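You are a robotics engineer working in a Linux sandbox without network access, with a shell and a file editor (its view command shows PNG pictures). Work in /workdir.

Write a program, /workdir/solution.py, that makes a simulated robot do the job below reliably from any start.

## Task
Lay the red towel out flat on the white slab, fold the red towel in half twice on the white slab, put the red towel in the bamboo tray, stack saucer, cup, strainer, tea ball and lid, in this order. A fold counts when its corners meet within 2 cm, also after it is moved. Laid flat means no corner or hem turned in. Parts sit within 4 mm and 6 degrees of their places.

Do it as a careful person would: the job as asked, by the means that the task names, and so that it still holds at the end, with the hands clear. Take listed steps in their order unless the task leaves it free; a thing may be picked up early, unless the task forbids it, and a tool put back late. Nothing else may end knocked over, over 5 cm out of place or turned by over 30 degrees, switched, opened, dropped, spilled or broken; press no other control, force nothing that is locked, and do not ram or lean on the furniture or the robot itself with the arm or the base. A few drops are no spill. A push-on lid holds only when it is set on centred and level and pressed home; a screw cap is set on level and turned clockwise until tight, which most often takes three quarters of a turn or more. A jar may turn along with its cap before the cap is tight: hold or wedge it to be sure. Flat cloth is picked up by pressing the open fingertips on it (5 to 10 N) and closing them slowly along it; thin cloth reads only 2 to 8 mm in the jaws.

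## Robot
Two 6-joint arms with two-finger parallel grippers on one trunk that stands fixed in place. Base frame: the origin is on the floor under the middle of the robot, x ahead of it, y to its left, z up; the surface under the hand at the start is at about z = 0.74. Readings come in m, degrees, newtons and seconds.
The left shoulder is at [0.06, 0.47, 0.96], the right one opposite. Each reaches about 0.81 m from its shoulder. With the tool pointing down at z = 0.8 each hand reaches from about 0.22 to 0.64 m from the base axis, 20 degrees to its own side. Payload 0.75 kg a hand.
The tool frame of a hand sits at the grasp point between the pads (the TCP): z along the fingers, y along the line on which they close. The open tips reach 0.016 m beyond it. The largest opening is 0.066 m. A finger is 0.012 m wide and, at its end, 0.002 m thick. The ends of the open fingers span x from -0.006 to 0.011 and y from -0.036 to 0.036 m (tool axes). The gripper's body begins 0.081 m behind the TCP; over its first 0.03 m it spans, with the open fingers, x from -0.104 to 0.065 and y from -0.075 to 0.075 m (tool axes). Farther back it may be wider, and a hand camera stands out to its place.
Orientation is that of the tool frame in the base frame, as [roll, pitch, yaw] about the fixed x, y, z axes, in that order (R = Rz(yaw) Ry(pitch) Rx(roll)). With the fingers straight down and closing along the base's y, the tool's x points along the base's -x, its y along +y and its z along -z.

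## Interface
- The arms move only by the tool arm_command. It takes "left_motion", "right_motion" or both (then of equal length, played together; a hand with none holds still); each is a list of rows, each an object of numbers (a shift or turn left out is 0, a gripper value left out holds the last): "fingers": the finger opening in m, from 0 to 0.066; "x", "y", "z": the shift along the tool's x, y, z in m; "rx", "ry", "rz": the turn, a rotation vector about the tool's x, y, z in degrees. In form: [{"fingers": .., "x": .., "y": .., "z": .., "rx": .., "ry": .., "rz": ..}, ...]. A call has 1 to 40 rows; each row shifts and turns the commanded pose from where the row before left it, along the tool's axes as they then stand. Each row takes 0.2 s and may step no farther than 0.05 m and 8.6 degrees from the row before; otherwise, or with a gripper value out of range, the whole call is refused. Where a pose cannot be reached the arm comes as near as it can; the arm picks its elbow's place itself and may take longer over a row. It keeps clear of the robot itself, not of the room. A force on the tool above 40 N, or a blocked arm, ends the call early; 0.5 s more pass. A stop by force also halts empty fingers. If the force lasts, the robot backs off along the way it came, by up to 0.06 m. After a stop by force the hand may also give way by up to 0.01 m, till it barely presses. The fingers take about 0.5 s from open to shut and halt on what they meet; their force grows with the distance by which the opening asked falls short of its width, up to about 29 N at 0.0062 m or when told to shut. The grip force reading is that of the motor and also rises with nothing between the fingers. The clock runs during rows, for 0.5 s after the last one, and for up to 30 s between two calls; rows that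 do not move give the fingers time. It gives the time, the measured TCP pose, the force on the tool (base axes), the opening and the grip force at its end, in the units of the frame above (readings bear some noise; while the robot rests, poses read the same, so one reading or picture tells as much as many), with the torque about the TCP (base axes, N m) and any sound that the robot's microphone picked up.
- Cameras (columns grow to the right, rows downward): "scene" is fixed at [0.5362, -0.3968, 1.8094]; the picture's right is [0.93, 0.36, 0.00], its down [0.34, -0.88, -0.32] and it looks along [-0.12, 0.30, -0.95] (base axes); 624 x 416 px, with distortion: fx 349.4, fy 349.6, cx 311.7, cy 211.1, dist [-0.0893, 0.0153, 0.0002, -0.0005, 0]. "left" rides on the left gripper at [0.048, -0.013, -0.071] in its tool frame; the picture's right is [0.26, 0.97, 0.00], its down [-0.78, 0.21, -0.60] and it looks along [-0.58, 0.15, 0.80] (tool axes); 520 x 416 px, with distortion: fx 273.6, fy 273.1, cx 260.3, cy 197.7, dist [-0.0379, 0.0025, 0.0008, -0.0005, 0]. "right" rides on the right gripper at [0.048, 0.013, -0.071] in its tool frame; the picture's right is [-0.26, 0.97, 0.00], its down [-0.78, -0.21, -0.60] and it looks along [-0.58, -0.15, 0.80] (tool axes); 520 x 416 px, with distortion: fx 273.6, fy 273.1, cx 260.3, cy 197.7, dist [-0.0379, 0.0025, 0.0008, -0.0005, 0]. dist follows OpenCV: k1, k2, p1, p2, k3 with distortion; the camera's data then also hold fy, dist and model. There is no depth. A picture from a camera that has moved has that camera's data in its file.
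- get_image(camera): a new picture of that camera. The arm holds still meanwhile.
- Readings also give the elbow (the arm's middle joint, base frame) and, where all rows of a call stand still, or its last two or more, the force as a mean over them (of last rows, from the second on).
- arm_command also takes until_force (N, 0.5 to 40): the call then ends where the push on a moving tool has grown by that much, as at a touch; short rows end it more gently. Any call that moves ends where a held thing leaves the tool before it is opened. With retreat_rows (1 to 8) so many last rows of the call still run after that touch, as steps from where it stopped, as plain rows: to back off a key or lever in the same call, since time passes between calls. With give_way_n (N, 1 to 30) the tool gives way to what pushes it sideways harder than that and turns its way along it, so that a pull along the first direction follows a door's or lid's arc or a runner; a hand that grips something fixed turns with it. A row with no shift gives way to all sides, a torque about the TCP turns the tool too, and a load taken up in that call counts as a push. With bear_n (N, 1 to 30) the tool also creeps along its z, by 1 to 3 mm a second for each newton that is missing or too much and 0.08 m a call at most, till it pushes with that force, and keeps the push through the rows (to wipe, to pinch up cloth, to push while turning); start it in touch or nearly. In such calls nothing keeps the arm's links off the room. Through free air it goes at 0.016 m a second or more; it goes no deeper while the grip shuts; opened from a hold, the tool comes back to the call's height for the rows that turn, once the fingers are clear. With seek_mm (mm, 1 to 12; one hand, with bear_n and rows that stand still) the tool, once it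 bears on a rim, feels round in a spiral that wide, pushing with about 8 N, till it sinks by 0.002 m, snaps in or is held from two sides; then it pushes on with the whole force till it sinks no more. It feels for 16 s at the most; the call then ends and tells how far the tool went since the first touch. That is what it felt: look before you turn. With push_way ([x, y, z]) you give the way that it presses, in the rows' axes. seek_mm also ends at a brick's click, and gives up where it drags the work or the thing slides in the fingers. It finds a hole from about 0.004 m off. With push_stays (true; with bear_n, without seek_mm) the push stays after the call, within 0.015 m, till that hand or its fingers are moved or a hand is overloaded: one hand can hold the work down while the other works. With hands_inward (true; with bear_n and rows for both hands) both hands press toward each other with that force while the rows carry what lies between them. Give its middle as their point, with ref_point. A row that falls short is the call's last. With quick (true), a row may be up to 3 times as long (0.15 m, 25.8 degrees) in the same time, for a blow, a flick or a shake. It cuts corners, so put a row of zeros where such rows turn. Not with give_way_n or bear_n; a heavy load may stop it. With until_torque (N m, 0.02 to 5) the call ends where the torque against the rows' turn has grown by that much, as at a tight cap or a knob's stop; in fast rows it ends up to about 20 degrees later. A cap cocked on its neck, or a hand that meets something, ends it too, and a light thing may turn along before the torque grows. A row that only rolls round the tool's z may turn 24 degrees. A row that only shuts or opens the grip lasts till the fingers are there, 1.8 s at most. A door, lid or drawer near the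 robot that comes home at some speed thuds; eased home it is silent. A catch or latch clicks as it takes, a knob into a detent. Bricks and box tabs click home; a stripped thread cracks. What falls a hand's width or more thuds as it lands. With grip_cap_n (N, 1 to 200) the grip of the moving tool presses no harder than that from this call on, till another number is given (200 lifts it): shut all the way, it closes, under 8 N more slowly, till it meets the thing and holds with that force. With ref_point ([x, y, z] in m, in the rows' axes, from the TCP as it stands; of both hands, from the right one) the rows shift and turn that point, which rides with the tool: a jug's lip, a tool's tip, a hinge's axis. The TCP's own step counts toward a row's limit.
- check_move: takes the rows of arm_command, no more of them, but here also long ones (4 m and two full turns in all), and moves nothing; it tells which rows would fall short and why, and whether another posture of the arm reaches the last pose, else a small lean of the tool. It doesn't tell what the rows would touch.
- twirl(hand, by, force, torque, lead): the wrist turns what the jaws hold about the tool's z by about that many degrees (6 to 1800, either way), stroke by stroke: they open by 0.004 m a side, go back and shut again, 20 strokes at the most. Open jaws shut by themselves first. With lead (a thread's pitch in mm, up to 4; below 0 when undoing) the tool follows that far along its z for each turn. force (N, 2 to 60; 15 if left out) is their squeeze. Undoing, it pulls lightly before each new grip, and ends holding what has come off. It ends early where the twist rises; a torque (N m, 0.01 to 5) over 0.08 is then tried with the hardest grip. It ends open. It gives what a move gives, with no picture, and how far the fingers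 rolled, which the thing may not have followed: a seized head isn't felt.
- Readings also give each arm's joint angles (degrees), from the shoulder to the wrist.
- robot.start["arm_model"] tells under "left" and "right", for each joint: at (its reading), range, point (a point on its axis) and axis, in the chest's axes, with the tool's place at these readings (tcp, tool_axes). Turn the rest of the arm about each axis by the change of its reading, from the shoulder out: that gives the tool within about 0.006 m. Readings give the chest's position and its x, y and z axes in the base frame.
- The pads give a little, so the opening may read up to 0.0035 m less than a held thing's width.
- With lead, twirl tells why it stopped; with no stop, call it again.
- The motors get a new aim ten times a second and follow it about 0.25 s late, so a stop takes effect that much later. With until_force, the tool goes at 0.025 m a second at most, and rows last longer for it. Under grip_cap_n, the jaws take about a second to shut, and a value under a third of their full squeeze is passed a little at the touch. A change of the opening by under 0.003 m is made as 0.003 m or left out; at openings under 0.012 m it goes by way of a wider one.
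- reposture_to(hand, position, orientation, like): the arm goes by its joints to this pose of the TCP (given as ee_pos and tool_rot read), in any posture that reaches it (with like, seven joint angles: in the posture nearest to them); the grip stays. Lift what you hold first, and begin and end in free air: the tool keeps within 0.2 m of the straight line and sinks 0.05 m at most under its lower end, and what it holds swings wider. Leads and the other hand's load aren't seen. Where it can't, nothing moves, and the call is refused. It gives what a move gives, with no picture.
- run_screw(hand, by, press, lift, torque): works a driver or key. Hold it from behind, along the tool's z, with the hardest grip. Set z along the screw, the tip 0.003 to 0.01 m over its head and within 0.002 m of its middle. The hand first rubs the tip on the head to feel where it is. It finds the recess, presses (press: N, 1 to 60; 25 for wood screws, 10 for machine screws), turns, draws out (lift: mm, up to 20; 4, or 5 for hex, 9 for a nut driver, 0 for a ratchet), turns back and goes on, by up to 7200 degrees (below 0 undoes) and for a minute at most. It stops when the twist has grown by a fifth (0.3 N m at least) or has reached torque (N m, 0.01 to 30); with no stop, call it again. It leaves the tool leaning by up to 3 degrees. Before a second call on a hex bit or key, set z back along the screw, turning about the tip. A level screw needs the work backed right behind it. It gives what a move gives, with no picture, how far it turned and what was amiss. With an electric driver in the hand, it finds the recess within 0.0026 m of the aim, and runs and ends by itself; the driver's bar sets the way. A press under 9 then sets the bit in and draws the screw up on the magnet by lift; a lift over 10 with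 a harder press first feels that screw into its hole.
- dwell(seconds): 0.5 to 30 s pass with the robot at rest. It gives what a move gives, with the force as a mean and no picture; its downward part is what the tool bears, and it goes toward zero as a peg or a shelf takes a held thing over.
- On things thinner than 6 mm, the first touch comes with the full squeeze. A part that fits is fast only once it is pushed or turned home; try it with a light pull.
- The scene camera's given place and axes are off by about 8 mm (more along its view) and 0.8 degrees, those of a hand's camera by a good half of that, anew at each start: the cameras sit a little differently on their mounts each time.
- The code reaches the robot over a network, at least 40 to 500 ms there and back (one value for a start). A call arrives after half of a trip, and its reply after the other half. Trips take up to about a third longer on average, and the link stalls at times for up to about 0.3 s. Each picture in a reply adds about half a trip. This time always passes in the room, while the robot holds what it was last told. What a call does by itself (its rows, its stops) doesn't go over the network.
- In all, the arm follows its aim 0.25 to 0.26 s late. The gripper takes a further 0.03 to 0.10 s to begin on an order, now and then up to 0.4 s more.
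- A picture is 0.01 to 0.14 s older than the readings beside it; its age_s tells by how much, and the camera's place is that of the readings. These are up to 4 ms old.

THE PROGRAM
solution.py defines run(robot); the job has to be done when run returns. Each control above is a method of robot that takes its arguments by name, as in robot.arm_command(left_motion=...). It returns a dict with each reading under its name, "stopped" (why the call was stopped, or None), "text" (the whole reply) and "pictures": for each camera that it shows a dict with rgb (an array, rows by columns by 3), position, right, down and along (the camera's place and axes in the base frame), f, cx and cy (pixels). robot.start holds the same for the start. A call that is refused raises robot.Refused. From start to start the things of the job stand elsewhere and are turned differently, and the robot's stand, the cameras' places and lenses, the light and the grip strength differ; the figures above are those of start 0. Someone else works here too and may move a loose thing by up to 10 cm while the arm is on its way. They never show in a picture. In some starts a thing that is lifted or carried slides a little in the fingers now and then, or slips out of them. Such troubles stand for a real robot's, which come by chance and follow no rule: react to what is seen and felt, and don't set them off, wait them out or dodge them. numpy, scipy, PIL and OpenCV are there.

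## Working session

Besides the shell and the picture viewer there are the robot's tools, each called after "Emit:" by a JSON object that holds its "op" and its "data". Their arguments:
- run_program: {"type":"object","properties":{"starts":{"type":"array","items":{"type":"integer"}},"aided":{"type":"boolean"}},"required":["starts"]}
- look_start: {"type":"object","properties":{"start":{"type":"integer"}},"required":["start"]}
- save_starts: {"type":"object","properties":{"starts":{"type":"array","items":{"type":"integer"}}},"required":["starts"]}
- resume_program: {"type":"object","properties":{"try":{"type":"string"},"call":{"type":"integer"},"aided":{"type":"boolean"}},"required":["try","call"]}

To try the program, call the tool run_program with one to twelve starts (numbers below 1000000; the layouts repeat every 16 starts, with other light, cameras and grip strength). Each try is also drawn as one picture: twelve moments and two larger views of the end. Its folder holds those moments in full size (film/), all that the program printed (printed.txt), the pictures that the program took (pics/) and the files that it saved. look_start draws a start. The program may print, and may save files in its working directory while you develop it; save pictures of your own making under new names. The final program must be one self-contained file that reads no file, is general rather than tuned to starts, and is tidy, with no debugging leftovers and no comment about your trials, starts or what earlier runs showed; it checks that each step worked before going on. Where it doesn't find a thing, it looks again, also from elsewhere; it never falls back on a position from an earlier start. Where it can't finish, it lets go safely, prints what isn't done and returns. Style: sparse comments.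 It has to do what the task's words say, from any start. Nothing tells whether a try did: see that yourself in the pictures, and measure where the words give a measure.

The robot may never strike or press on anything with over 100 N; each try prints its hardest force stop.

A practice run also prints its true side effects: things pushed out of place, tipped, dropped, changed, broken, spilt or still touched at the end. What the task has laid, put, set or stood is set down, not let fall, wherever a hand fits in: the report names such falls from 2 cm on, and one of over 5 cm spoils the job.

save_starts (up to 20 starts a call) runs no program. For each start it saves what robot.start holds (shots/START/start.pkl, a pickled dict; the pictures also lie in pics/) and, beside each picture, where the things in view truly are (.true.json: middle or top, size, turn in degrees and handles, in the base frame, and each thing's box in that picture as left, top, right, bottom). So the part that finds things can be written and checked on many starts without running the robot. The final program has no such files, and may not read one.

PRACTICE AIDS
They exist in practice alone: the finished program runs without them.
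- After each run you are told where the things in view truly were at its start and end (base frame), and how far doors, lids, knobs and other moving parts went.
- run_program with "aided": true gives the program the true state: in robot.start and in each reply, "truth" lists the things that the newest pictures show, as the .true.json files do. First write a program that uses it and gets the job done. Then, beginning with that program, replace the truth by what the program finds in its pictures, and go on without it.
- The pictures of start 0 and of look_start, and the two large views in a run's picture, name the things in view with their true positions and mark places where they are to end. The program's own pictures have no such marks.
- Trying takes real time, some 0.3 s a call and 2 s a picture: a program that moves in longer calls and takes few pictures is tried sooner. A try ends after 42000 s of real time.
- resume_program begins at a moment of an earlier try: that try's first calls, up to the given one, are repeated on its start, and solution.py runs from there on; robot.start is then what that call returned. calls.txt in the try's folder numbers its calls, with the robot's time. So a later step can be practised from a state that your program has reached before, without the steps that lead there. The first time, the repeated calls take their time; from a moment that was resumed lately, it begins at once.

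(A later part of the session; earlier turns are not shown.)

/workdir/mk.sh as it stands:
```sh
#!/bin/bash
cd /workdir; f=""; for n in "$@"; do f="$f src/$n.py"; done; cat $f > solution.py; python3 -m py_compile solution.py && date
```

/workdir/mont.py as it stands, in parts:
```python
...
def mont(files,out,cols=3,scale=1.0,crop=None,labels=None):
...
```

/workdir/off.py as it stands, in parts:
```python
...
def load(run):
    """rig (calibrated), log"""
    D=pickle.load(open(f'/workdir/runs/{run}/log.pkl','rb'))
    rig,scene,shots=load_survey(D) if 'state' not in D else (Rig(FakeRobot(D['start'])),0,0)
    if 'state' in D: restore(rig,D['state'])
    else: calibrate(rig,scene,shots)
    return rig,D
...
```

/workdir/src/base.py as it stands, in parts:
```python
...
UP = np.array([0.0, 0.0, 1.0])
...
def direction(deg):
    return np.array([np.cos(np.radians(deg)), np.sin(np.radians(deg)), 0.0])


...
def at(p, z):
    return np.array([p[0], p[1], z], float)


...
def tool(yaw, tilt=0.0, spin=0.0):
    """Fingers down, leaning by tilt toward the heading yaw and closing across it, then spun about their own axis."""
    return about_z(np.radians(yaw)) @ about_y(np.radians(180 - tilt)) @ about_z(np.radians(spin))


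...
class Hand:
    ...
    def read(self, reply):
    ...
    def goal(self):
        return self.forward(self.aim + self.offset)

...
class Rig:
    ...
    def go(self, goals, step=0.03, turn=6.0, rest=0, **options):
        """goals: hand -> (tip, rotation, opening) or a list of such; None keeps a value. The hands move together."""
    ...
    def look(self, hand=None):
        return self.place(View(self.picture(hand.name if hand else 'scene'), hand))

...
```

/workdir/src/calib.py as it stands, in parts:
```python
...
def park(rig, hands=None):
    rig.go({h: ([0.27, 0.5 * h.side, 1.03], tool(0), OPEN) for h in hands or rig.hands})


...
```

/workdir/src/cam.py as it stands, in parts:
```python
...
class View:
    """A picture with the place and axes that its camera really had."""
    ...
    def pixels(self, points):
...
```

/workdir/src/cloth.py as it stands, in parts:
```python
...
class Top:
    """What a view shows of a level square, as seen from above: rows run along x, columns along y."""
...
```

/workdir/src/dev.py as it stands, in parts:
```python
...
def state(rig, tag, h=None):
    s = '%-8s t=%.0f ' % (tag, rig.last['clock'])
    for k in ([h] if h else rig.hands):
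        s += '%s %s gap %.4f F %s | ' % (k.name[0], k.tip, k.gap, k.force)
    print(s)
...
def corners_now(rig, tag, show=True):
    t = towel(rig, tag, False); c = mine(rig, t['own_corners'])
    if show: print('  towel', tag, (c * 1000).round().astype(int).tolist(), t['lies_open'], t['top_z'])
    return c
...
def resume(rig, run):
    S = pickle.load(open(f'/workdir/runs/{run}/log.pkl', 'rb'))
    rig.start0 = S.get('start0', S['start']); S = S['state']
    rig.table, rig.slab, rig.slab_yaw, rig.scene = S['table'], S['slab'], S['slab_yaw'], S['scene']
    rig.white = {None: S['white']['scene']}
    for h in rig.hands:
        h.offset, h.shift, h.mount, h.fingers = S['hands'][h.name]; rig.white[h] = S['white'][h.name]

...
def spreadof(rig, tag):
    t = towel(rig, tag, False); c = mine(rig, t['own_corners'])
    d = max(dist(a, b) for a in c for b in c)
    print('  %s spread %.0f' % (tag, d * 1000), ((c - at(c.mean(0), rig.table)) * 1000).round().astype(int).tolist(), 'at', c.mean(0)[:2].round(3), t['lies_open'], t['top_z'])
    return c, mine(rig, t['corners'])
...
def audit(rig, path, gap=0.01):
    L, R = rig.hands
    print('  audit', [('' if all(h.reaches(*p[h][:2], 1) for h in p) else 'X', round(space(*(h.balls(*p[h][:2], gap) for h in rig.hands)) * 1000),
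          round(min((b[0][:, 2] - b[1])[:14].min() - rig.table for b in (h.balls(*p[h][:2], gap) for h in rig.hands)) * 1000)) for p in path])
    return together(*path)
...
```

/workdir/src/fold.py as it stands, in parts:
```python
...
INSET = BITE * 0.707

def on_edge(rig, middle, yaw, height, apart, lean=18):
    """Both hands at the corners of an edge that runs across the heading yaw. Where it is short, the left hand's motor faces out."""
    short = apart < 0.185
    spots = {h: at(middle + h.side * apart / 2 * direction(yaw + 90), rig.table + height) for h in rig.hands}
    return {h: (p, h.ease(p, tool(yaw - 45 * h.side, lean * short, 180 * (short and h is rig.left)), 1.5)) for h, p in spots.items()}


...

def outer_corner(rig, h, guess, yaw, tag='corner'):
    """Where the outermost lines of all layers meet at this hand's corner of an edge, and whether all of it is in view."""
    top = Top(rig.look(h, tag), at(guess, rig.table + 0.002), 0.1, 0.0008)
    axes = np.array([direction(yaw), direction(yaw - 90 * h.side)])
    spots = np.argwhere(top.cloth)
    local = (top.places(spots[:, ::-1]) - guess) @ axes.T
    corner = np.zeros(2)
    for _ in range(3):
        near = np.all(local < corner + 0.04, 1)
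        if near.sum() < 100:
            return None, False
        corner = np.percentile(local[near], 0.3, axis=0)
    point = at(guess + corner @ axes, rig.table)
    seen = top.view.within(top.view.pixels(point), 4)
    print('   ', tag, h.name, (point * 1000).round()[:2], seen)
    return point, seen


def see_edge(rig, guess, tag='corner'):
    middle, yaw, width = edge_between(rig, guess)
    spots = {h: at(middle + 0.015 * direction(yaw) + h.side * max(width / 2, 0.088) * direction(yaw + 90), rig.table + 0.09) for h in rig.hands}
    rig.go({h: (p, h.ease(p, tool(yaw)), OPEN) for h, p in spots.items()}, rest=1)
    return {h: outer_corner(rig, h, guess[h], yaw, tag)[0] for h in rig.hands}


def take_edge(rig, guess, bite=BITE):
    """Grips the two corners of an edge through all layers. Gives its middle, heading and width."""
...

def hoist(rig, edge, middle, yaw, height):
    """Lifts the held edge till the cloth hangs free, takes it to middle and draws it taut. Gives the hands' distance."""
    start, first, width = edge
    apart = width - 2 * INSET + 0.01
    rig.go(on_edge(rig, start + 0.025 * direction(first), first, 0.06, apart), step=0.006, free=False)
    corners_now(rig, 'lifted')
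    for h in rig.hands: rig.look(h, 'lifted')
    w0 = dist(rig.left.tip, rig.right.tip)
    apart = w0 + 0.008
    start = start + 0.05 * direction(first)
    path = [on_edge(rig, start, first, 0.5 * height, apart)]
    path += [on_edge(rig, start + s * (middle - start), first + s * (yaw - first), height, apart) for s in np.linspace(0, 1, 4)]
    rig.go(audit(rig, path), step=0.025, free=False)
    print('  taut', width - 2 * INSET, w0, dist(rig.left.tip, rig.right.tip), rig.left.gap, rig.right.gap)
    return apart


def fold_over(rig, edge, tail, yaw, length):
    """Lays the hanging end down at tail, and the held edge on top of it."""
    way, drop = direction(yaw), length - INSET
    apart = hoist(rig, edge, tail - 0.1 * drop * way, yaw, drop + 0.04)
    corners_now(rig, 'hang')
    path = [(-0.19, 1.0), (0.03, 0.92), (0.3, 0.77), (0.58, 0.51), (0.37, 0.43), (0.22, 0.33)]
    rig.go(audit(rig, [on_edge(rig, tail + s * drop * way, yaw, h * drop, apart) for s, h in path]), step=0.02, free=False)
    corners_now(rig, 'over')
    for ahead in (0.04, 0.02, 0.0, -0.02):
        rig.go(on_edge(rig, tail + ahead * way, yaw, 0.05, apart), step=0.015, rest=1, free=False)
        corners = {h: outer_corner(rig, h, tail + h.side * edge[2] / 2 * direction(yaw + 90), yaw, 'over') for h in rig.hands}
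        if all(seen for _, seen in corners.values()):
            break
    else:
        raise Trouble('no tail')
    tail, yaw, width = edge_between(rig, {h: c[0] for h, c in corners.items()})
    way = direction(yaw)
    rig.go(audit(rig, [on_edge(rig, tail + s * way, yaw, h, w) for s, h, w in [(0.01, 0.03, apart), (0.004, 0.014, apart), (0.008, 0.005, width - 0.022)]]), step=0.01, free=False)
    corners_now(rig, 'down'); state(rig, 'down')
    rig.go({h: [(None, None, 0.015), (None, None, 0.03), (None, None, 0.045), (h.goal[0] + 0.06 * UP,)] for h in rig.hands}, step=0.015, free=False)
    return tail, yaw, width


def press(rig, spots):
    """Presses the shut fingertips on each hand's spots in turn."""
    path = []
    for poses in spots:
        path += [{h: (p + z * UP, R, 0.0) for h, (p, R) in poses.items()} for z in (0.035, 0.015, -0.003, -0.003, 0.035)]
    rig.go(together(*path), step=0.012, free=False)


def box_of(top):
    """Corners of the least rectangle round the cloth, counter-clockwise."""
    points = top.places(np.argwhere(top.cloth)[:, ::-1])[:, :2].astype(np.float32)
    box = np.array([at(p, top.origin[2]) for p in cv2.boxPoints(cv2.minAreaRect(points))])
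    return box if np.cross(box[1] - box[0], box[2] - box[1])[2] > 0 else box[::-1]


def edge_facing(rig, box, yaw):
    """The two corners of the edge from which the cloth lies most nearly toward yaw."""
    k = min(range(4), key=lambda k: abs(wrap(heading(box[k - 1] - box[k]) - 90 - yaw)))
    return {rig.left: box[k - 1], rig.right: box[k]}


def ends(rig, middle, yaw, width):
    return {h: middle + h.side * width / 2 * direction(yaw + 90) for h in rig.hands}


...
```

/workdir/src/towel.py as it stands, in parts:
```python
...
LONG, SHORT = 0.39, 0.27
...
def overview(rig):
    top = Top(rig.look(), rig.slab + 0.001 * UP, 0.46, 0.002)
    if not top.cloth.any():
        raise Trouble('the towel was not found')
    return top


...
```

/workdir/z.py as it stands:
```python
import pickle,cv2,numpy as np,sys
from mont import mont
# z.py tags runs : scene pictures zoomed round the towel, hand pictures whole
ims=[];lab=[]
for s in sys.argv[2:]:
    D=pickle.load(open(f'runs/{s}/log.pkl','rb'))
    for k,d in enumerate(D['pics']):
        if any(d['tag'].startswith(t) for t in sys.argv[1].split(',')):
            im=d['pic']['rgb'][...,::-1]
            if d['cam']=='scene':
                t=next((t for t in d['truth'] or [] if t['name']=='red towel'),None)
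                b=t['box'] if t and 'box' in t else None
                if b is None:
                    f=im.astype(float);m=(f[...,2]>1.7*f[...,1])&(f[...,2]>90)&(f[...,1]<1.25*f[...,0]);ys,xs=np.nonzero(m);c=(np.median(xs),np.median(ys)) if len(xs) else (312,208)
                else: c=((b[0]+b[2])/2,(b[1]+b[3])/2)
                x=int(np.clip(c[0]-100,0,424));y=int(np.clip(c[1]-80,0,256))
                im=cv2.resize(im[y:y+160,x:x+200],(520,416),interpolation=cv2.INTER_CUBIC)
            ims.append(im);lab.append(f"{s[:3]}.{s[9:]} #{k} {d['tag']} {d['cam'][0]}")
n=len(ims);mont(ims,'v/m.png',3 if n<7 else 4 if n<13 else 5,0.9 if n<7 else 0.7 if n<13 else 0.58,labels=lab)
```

Emit:
{"op": "resume_program", "data": {"try": "019_start9", "call": 131, "aided": true}}

```text
start 9: the program ran to its end; ended at 300 s after 52 calls; force stops 0; side effects: towel tray was pushed out of place; picture: runs/047_start9/film.png
truly, at the start (base frame, m): red towel middle [0.563, 0.052, 0.76], its own corners [[0.603, 0.163, 0.741], [0.512, 0.047, 0.741], [0.54, -0.07, 0.741], [0.663, 0.089, 0.741]], 22% lying open; white slab top [0.448, -0.02, 0.74], turned -90.0 degrees; towel tray top [0.435, -0.298, 0.746], turned -84.0 degrees; green saucer middle [0.303, 0.278, 0.757], turned -137.0 degrees; green tea cup middle [0.668, 0.216, 0.773], turned -141.0 degrees; tea strainer middle [0.464, 0.261, 0.771], turned 169.0 degrees; pressed tea ball middle [0.53, 0.27, 0.762], turned -87.0 degrees; green cup lid middle [0.551, 0.357, 0.766], turned -88.0 degrees; bamboo tray middle [0.435, -0.298, 0.751], turned -84.0 degrees
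truly, at the end (base frame, m): red towel middle [0.451, -0.075, 0.743], its own corners [[0.282, -0.06, 0.742], [0.295, -0.062, 0.744], [0.489, -0.224, 0.744], [0.5, -0.232, 0.748]], 51% lying open; white slab top [0.448, -0.02, 0.74], turned -90.0 degrees; towel tray top [0.423, -0.451, 0.746], turned -90.0 degrees; green saucer middle [0.303, 0.278, 0.757], turned -137.0 degrees; green tea cup middle [0.668, 0.216, 0.773], turned -141.0 degrees; tea strainer middle [0.464, 0.261, 0.771], turned 169.0 degrees; pressed tea ball middle [0.53, 0.27, 0.762], turned -87.0 degrees; green cup lid middle [0.551, 0.357, 0.766], turned -88.0 degrees; bamboo tray middle [0.423, -0.451, 0.751], turned -90.0 degrees; tea board middle [0.415, 0.309, 0.747], turned -86.0 degrees
  audit [('', 99, 168), ('', 99, 103)]
  audit [('', 99, 84), ('', 99, 84), ('', 99, 84)]
slid     t=239 l [0.3609 0.0391 0.7406] gap 0.0299 F [-4.1  8.   9.6] | r [ 0.4825 -0.2064  0.7399] gap 0.0295 F [-8.4 -4.1  5.4] | 
  towel slid [[653, -202, 740], [520, 162, 747], [273, 71, 740], [393, -288, 740]] 0.98 0.75
    corner left [522. 165.] True
    corner right [271.  74.] True
  audit [('', 54, 88)]
!! call not played 260.3 stopped in row 5 (left hand): the held thing left the tool; the commanded pose is now the measured one []
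!! call not played 262.0 stopped in row 3 (left hand): the held thing left the tool; the commanded pose is now the measured one []
!! call not played 263.6 stopped in row 3 (left hand): the held thing left the tool; the commanded pose is now the measured one []
  pinch left down [-0.2  0.1 -1.4] shut [ 0.4 -1.7 -1.8] gap 0.0017 7.4 t 265.1
  pinch right down [0.7 0.4 1. ] shut [ 0.5  1.3 -0.5] gap 0.0021 5.3 t 265.1
  towel lifted [[656, -195, 740], [520, 139, 796], [284, 56, 796], [397, -288, 740]] 0.89 0.813
  audit [('', 55, 286), ('', 85, 450), ('', 100, 476), ('', 108, 489), ('', 125, 462)]
  taut 0.2360501860698835 0.2427939730171438 0.24716202808100463 0.0017 0.002
  towel hang [[251, -82, 789], [267, -53, 1152], [446, -234, 1153], [484, -219, 800]] 0.11 1.169
  audit [('', 120, 425), ('', 95, 415), ('', 65, 351), ('', 77, 227), ('', 63, 233), ('', 64, 212)]
  towel over [[280, -45, 742], [356, 33, 864], [528, -148, 857], [484, -227, 749]] 0.52 0.876
    over left [280. -47.] False
    over right [ 482. -230.] False
    over left [279. -46.] True
    over right [ 482. -231.] True
  audit [('', 64, 118), ('', 64, 102), ('', 65, 93)]
  towel down [[281, -44, 740], [297, -43, 744], [476, -218, 744], [486, -230, 741]] 0.51 0.762
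down     t=290 l [ 0.2968 -0.0443  0.743 ] gap 0.0017 F [ 1.4 -1.6  3.5] | r [ 0.4754 -0.213   0.7407] gap 0.0020 F [-6.8 -3.2  2.4] | 
    fold1 left [280. -58.] True
    fold1 right [ 499. -233.] True
  towel fold1 [[282, -58, 741], [295, -60, 743], [491, -220, 743], [502, -228, 747]] 0.51 0.759
```

```bash
cd /workdir && python3 z.py slid,corner,hang,over,down,fold,lifted 047_start9
```

```text
(no output)
```

View /workdir/v/m.png

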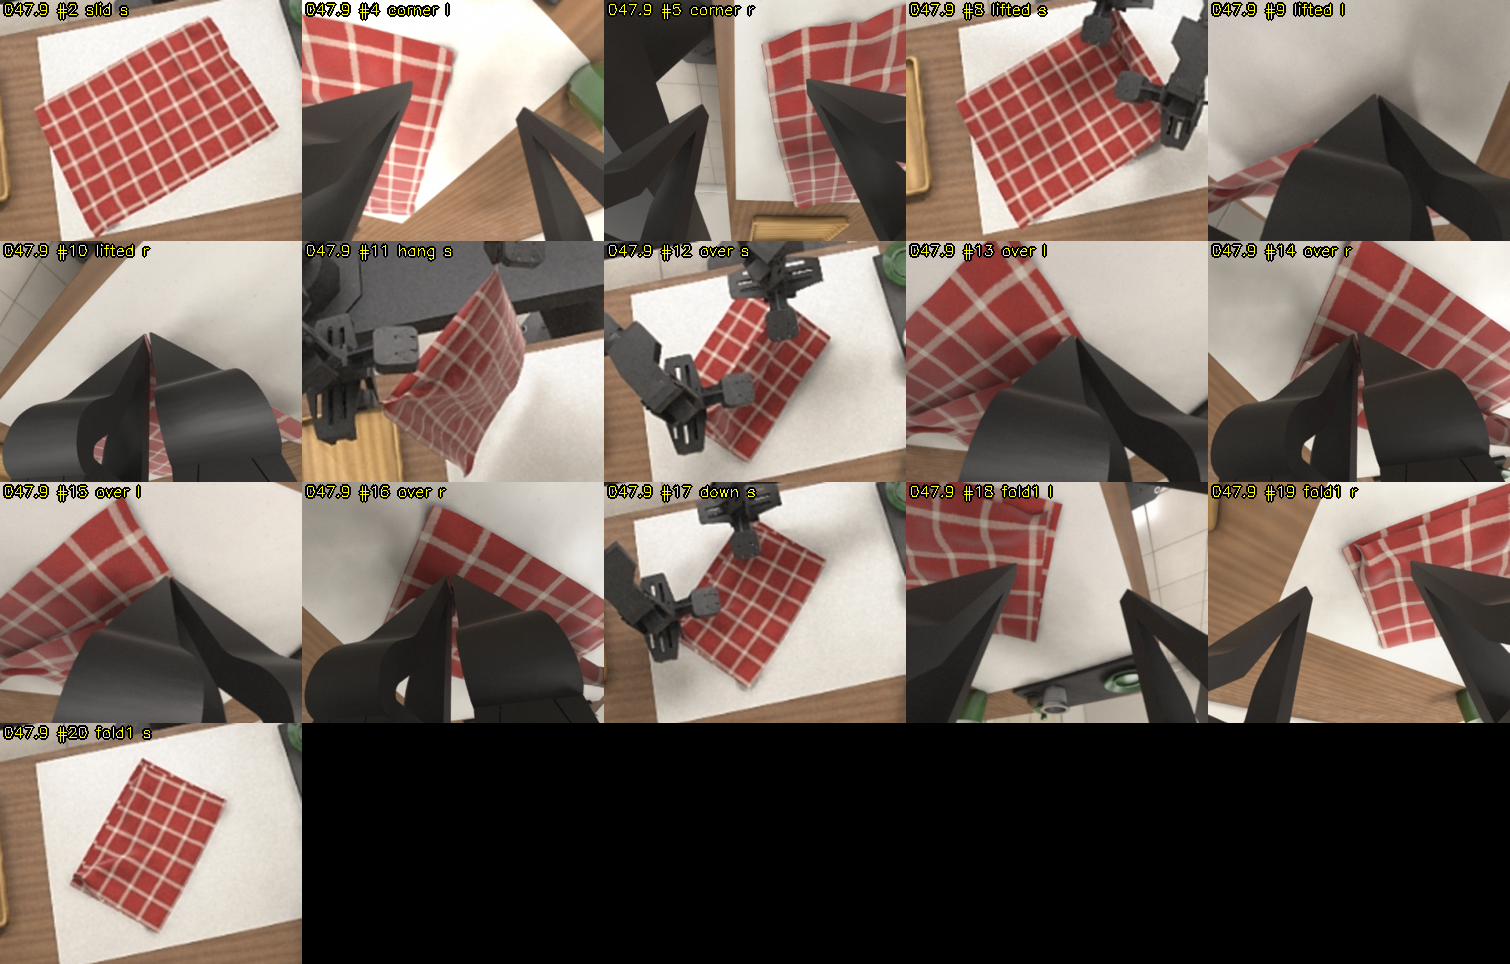

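```bash
cd /workdir && tail -1 runs/047_start9/calls.txt && python3 - <<'EOF'
s=open('src/fold.py').read()
a=s.index("    rig.go(audit(rig, [on_edge(rig, tail + s * way, yaw, h, w)"); b=s.index("def press(")
s=s[:a]+'''    rig.go(audit(rig, [on_edge(rig, tail + s * way, yaw, h, w) for s, h, w in [(0.01, 0.03, apart), (0.004, 0.018, apart), (0.006, 0.011, apart - 0.006)]]), step=0.01, free=False)
    corners_now(rig, 'down'); state(rig, 'down')
    rig.go({h: [(None, None, 0.012), (None, None, 0.024), (h.goal[0] + 0.06 * UP,)] for h in rig.hands}, step=0.015, free=False)
    return tail, yaw, width


'''+s[b:]
s=s.replace("""        corners = {h: outer_corner(rig, h, tail + h.side * edge[2] / 2 * direction(yaw + 90), yaw, 'over') for h in rig.hands}""",
"""        corners = {h: outer_corner(rig, h, tail + h.side * edge[2] / 2 * direction(yaw + 90), yaw, 'over', rig.right if apart < 0.185 else h) for h in rig.hands}""")
s=s.replace("def outer_corner(rig, h, guess, yaw, tag='corner'):","def outer_corner(rig, h, guess, yaw, tag='corner', eye=None):").replace("top = Top(rig.look(h, tag), at(guess","top = Top(rig.look(eye or h, tag), at(guess")
open('src/fold.py','w').write(s)
EOF
cat > src/e25.py <<'EOF'

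def job(rig):
    L, R = rig.hands
    resume(rig, '047_start9'); z = rig.table
    edge = take_edge(rig, edge_facing(rig, box_of(overview(rig)), -45), 0.025)
    if not edge: return
    a = -40
    tail, yaw, width = fold_over(rig, edge, np.array([0.35, 0.02, z]), a, SHORT)
    for h in rig.hands: rig.look(h, 'fold2')
    rig.go({h: (h.goal[0] + 0.05 * UP + 0.06 * h.side * direction(yaw + 90),) for h in rig.hands})
    see_edge(rig, ends(rig, tail, yaw, width), 'fold2'); park(rig); spreadof(rig, 'fold2')
EOF
./mk.sh base cam calib cloth dev towel tray fold e25
```

```text
183 299.9 s get_image
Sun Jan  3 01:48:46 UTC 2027
```

Emit:
{"op": "resume_program", "data": {"try": "047_start9", "call": 183, "aided": true}}

```text
start 9: the program ran to its end; ended at 338 s after 33 calls; force stops 0; side effects: towel tray was pushed out of place; tea towel is still touched; picture: runs/048_start9/film.png
truly, at the start (base frame, m): red towel middle [0.563, 0.052, 0.76], its own corners [[0.603, 0.163, 0.741], [0.512, 0.047, 0.741], [0.54, -0.07, 0.741], [0.663, 0.089, 0.741]], 22% lying open; white slab top [0.448, -0.02, 0.74], turned -90.0 degrees; towel tray top [0.435, -0.298, 0.746], turned -84.0 degrees; green saucer middle [0.303, 0.278, 0.757], turned -137.0 degrees; green tea cup middle [0.668, 0.216, 0.773], turned -141.0 degrees; tea strainer middle [0.464, 0.261, 0.771], turned 169.0 degrees; pressed tea ball middle [0.53, 0.27, 0.762], turned -87.0 degrees; green cup lid middle [0.551, 0.357, 0.766], turned -88.0 degrees; bamboo tray middle [0.435, -0.298, 0.751], turned -84.0 degrees
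truly, at the end (base frame, m): red towel middle [0.394, -0.021, 0.766], its own corners [[0.281, -0.027, 0.814], [0.269, -0.026, 0.8], [0.358, -0.099, 0.741], [0.353, -0.101, 0.742]], 30% lying open; white slab top [0.448, -0.02, 0.74], turned -90.0 degrees; towel tray top [0.423, -0.451, 0.746], turned -90.0 degrees; green saucer middle [0.303, 0.278, 0.757], turned -137.0 degrees; green tea cup middle [0.668, 0.216, 0.773], turned -141.0 degrees; tea strainer middle [0.464, 0.261, 0.771], turned 169.0 degrees; pressed tea ball middle [0.53, 0.27, 0.762], turned -87.0 degrees; green cup lid middle [0.551, 0.357, 0.766], turned -88.0 degrees; tea board middle [0.415, 0.309, 0.747], turned -86.0 degrees
    corner left [403.  91.] True
    corner right [282. -61.] True
  audit [('', 21, 88)]
  pinch left down [ 0.1 -0.9  1.2] shut [ 0.5 -4.1  3.9] gap 0.0075 23.6 t 319.9
  pinch right down [2.6 0.9 1.2] shut [4.1 2.9 1. ] gap 0.0027 12.5 t 319.9
  towel lifted [[306, -66, 823], [294, -65, 809], [469, -201, 744], [468, -207, 744]] 0.39 0.835
  audit [('', 66, 214), ('', 66, 361), ('', 66, 361), ('', 66, 361), ('', 66, 361)]
  taut 0.1632758776731416 0.1494825613478283 0.1507947918477836 0.0034 0.0027
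  towel hang [[275, -23, 1056], [262, -22, 1042], [290, -47, 826], [280, -52, 837]] 0.08 1.069
  audit [('', 66, 321), ('', 66, 300), ('', 66, 262), ('', 68, 185), ('', 66, 176), ('', 66, 150)]
  towel over [[338, -74, 847], [325, -73, 832], [360, -96, 740], [356, -102, 740]] 0.21 0.859
TROUBLE no tail
```

```bash
cd /workdir && python3 z.py slid,corner,shut,hang,over,down,fold,lifted 048_start9
```

```text
(no output)
```

View /workdir/v/m.png

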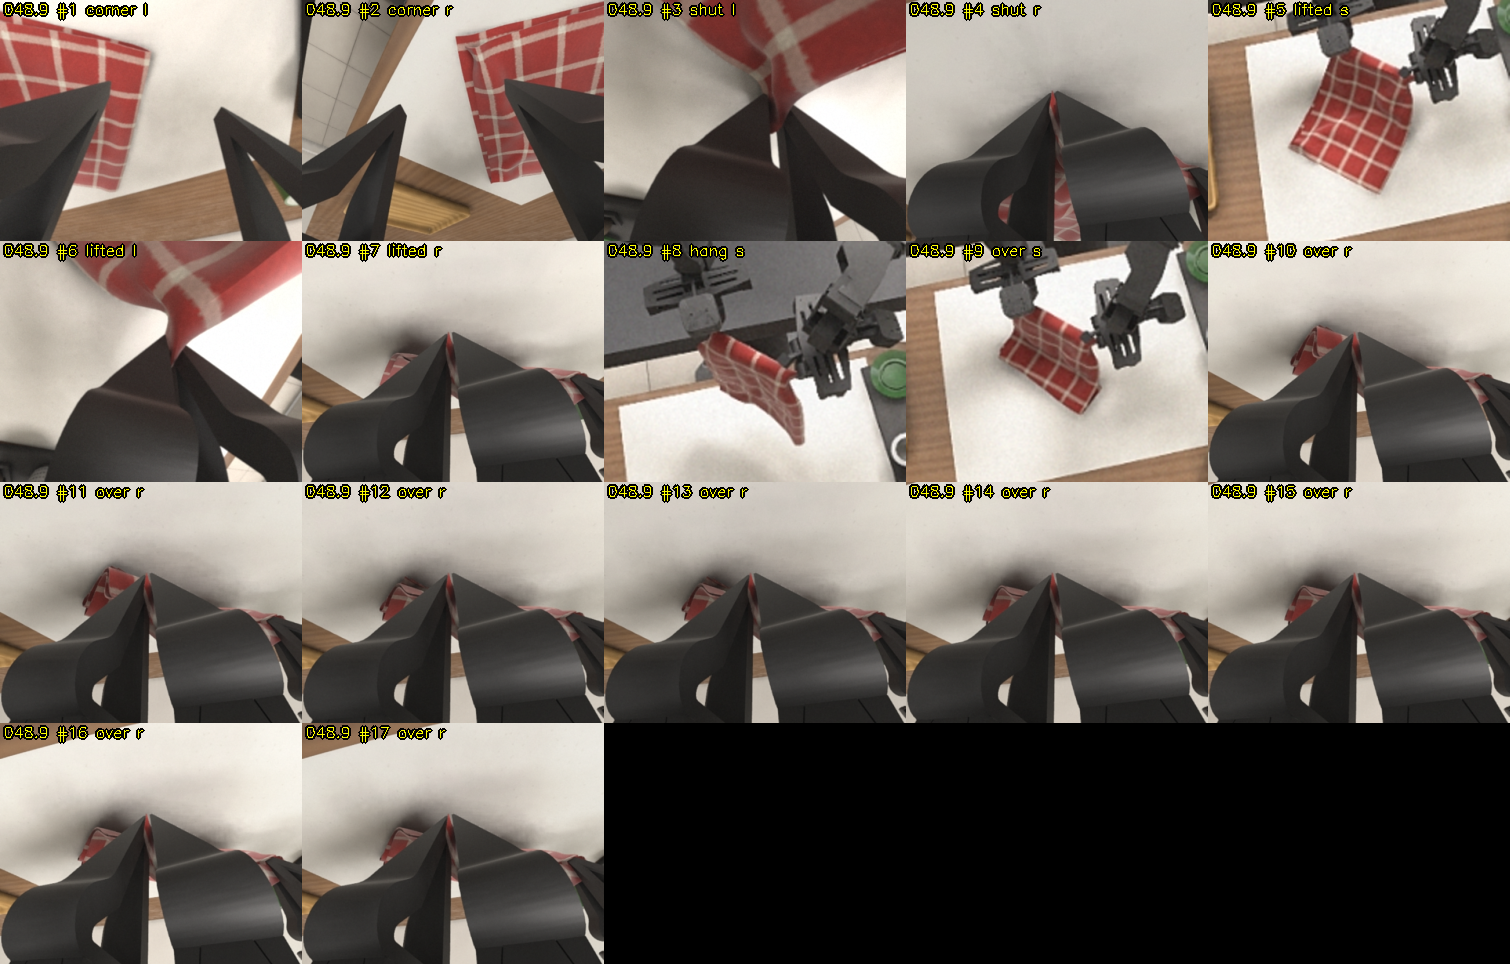

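```bash
cd /workdir && python3 - <<'EOF'
s=open('src/fold.py').read()
s=s.replace("def on_edge(rig, middle, yaw, height, apart, lean=18):","def on_edge(rig, middle, yaw, height, apart, lean=18, turn=45):").replace("tool(yaw - 45 * h.side, lean * short,","tool(yaw - turn * h.side, lean * short,")
s=s.replace("def hoist(rig, edge, middle, yaw, height):","def hoist(rig, edge, middle, yaw, height, turn=45):").replace("first + s * (yaw - first), height, apart) for s","first + s * (yaw - first), height, apart, turn=45 + s * (turn - 45)) for s")
a=s.index("def press(")
s=s[:a]+'''def fold_forward(rig, edge, tail, yaw, length, V):
    """Lays the hanging half down with its end at tail, and carries the held edge over to it."""
    way, drop = direction(yaw), length - INSET
    apart = hoist(rig, edge, tail - 0.16 * drop * way, yaw, drop + 0.02, 90)
    corners_now(rig, 'hang')
    path = [(-0.2, 0.9), (-0.4, 0.68), (-0.58, 0.5)]
    rig.go(audit(rig, [on_edge(rig, tail + s * drop * way, yaw, h * drop, apart, turn=90) for s, h in path]), step=0.02, free=False)
    corners_now(rig, 'over')
    for h in rig.hands: rig.look(h, 'over')
    for k, path in enumerate([[(-0.45, 0.47, 100), (-0.28, 0.36, 120)], [(-0.14, 0.22, 135)], [(-0.05, 0.1, 135)]]):
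        c = corners_now(rig, 'x', False); c = c[np.argsort(c[:, 2])[:2]].mean(0)
        tail = at(c + (apart / 2 + V['in']) * direction(yaw + 90), rig.table)
        rig.go(audit(rig, [on_edge(rig, tail + s * drop * way, yaw, h * drop, apart, turn=t) for s, h, t in path]), step=0.015, free=False)
        corners_now(rig, 'over'); rig.look(rig.right, 'over')
    c = corners_now(rig, 'x', False); c = c[np.argsort(c[:, 2])[:2]].mean(0)
    tail = at(c + (apart / 2 + V['in']) * direction(yaw + 90), rig.table)
    rig.go(audit(rig, [on_edge(rig, tail - V['in'] * way, yaw, 0.012, apart, turn=135)]), step=0.01, free=False)
    corners_now(rig, 'down'); state(rig, 'down')
    rig.go({h: [(None, None, 0.012), (None, None, 0.024), (h.goal[0] + 0.06 * UP,)] for h in rig.hands}, step=0.015, free=False)
    return tail, yaw, edge[2]


'''+s[a:]
open('src/fold.py','w').write(s)
s=open('src/e25.py').read()
s=s.replace("a = -40","a = 0").replace("fold_over(rig, edge, np.array([0.35, 0.02, z]), a, SHORT)","fold_forward(rig, edge, np.array([0.45, 0.02, z]), a, SHORT, {'in': 0.008})")
s=s.replace("see_edge(rig, ends(rig, tail, yaw, width), 'fold2')","see_edge(rig, ends(rig, tail - 0.06 * direction(yaw), yaw, width), 'fold2')")
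open('src/e25.py','w').write(s)
EOF
./mk.sh base cam calib cloth dev towel tray fold e25
```

```text
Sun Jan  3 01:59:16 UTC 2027
```

Emit:
{"op": "resume_program", "data": {"try": "047_start9", "call": 183, "aided": true}}

```text
start 9: the program ran to its end; ended at 366 s after 49 calls; force stops 0; side effects: towel tray was pushed out of place; picture: runs/049_start9/film.png
truly, at the start (base frame, m): red towel middle [0.563, 0.052, 0.76], its own corners [[0.603, 0.163, 0.741], [0.512, 0.047, 0.741], [0.54, -0.07, 0.741], [0.663, 0.089, 0.741]], 22% lying open; white slab top [0.448, -0.02, 0.74], turned -90.0 degrees; towel tray top [0.435, -0.298, 0.746], turned -84.0 degrees; green saucer middle [0.303, 0.278, 0.757], turned -137.0 degrees; green tea cup middle [0.668, 0.216, 0.773], turned -141.0 degrees; tea strainer middle [0.464, 0.261, 0.771], turned 169.0 degrees; pressed tea ball middle [0.53, 0.27, 0.762], turned -87.0 degrees; green cup lid middle [0.551, 0.357, 0.766], turned -88.0 degrees; bamboo tray middle [0.435, -0.298, 0.751], turned -84.0 degrees
truly, at the end (base frame, m): red towel middle [0.366, 0.068, 0.751], its own corners [[0.354, -0.03, 0.745], [0.37, -0.017, 0.751], [0.414, -0.024, 0.741], [0.366, -0.03, 0.741]], 23% lying open; white slab top [0.448, -0.02, 0.74], turned -90.0 degrees; towel tray top [0.423, -0.451, 0.746], turned -90.0 degrees; green saucer middle [0.303, 0.278, 0.757], turned -137.0 degrees; green tea cup middle [0.668, 0.216, 0.773], turned -141.0 degrees; tea strainer middle [0.464, 0.261, 0.771], turned 169.0 degrees; pressed tea ball middle [0.53, 0.27, 0.762], turned -87.0 degrees; green cup lid middle [0.551, 0.357, 0.766], turned -88.0 degrees; bamboo tray middle [0.423, -0.451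, 0.751], turned -90.0 degrees; tea board middle [0.415, 0.309, 0.747], turned -86.0 degrees
    corner left [403.  91.] True
    corner right [282. -61.] True
  audit [('', 21, 88)]
!! call not played 316.6 stopped in row 5 (left hand): the held thing left the tool; the commanded pose is now the measured one []
!! call not played 324.3 stopped in row 5 (left hand): the held thing left the tool; the commanded pose is now the measured one []
  pinch left down [ 0.4  0.8 -0.1] shut [-7.4 -4.8 -0.5] gap 0.0026 28.2 t 328.3
  pinch right down [-0.   3.1  1. ] shut [1.1 0.9 0.5] gap 0.0046 5.8 t 328.3
  towel lifted [[294, -67, 794], [302, -69, 799], [477, -203, 744], [475, -209, 744]] 0.4 0.834
  audit [('', 67, 204), ('', 67, 341), ('', 76, 341), ('', 68, 341), ('', 64, 341)]
  taut 0.16335462315040708 0.150527155392019 0.153033726979036 0.0025 0.0039
  towel hang [[405, -74, 1004], [407, -64, 1009], [424, -18, 786], [408, -38, 787]] 0.08 1.045
  audit [('', 64, 295), ('', 64, 239), ('', 64, 194)]
  towel over [[296, -75, 859], [298, -64, 865], [446, -20, 740], [368, -26, 740]] 0.25 0.901
  audit [('', 64, 186), ('', 67, 158)]
  towel over [[338, -27, 823], [335, -17, 829], [410, -21, 740], [362, -24, 740]] 0.22 0.867
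  audit [('', 67, 122)]
  towel over [[355, -22, 788], [350, -13, 795], [410, -21, 740], [362, -24, 740]] 0.24 0.832
  audit [('', 67, 92)]
  towel over [[377, -22, 758], [372, -13, 764], [410, -21, 740], [364, -26, 740]] 0.23 0.801
  audit [('', 67, 78)]
  towel down [[384, -22, 745], [379, -13, 751], [414, -21, 740], [366, -26, 740]] 0.23 0.788
down     t=348 l [0.3748 0.1369 0.7513] gap 0.0025 F [-5.9  1.7  1.8] | r [ 0.3725 -0.0092  0.7511] gap 0.0043 F [-3.5 -2.5  2.4] | 
    fold2 left [327. 175.] True
    fold2 right [297. -23.] True
  fold2 spread 60 [[-22, -5, 5], [-6, 8, 11], [38, 2, 1], [-10, -5, 1]] at [ 0.376 -0.022] 0.23 0.784
```

```bash
cd /workdir && python3 z.py hang,over,down,fold 049_start9
```

```text
(no output)
```

View /workdir/v/m.png

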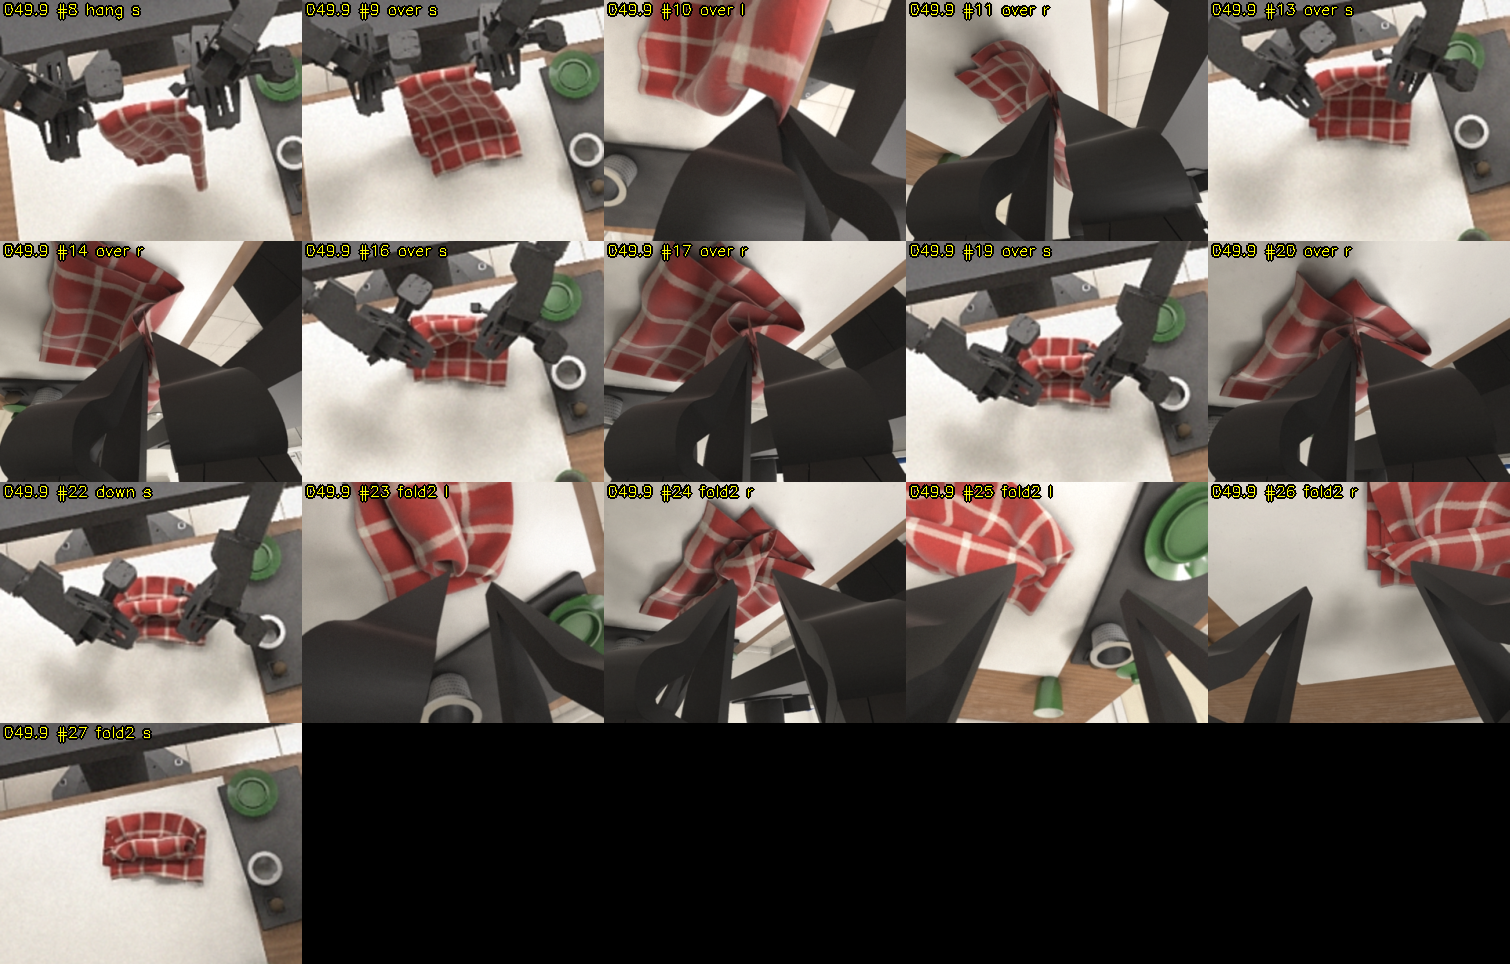

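```bash
cd /workdir && python3 - <<'EOF'
import pickle,numpy as np,cv2
from mont import mont
ims=[];lab=[]
for s in (0,1,2,3,4,5,6,7,10):
    S=pickle.load(open(f'shots/{s}/start.pkl','rb')); ims.append(S['pictures']['scene']['rgb'][...,::-1].copy()); lab.append(str(s))
    exec(open('src/base.py').read()); exec(open('src/cam.py').read())
    v=View(S['pictures']['scene'])
    for x,c in ((0.15,(255,0,0)),(0.2,(0,255,0)),(0.25,(0,0,255))):
        for y in np.arange(-0.5,0.51,0.05):
            p=v.pixels([x,y,0.74]); cv2.circle(ims[-1],(int(p[0]),int(p[1])),1,c,-1)
mont(ims,'v/m.png',3,0.85,labels=lab)
EOF
```

```text
(no output)
```

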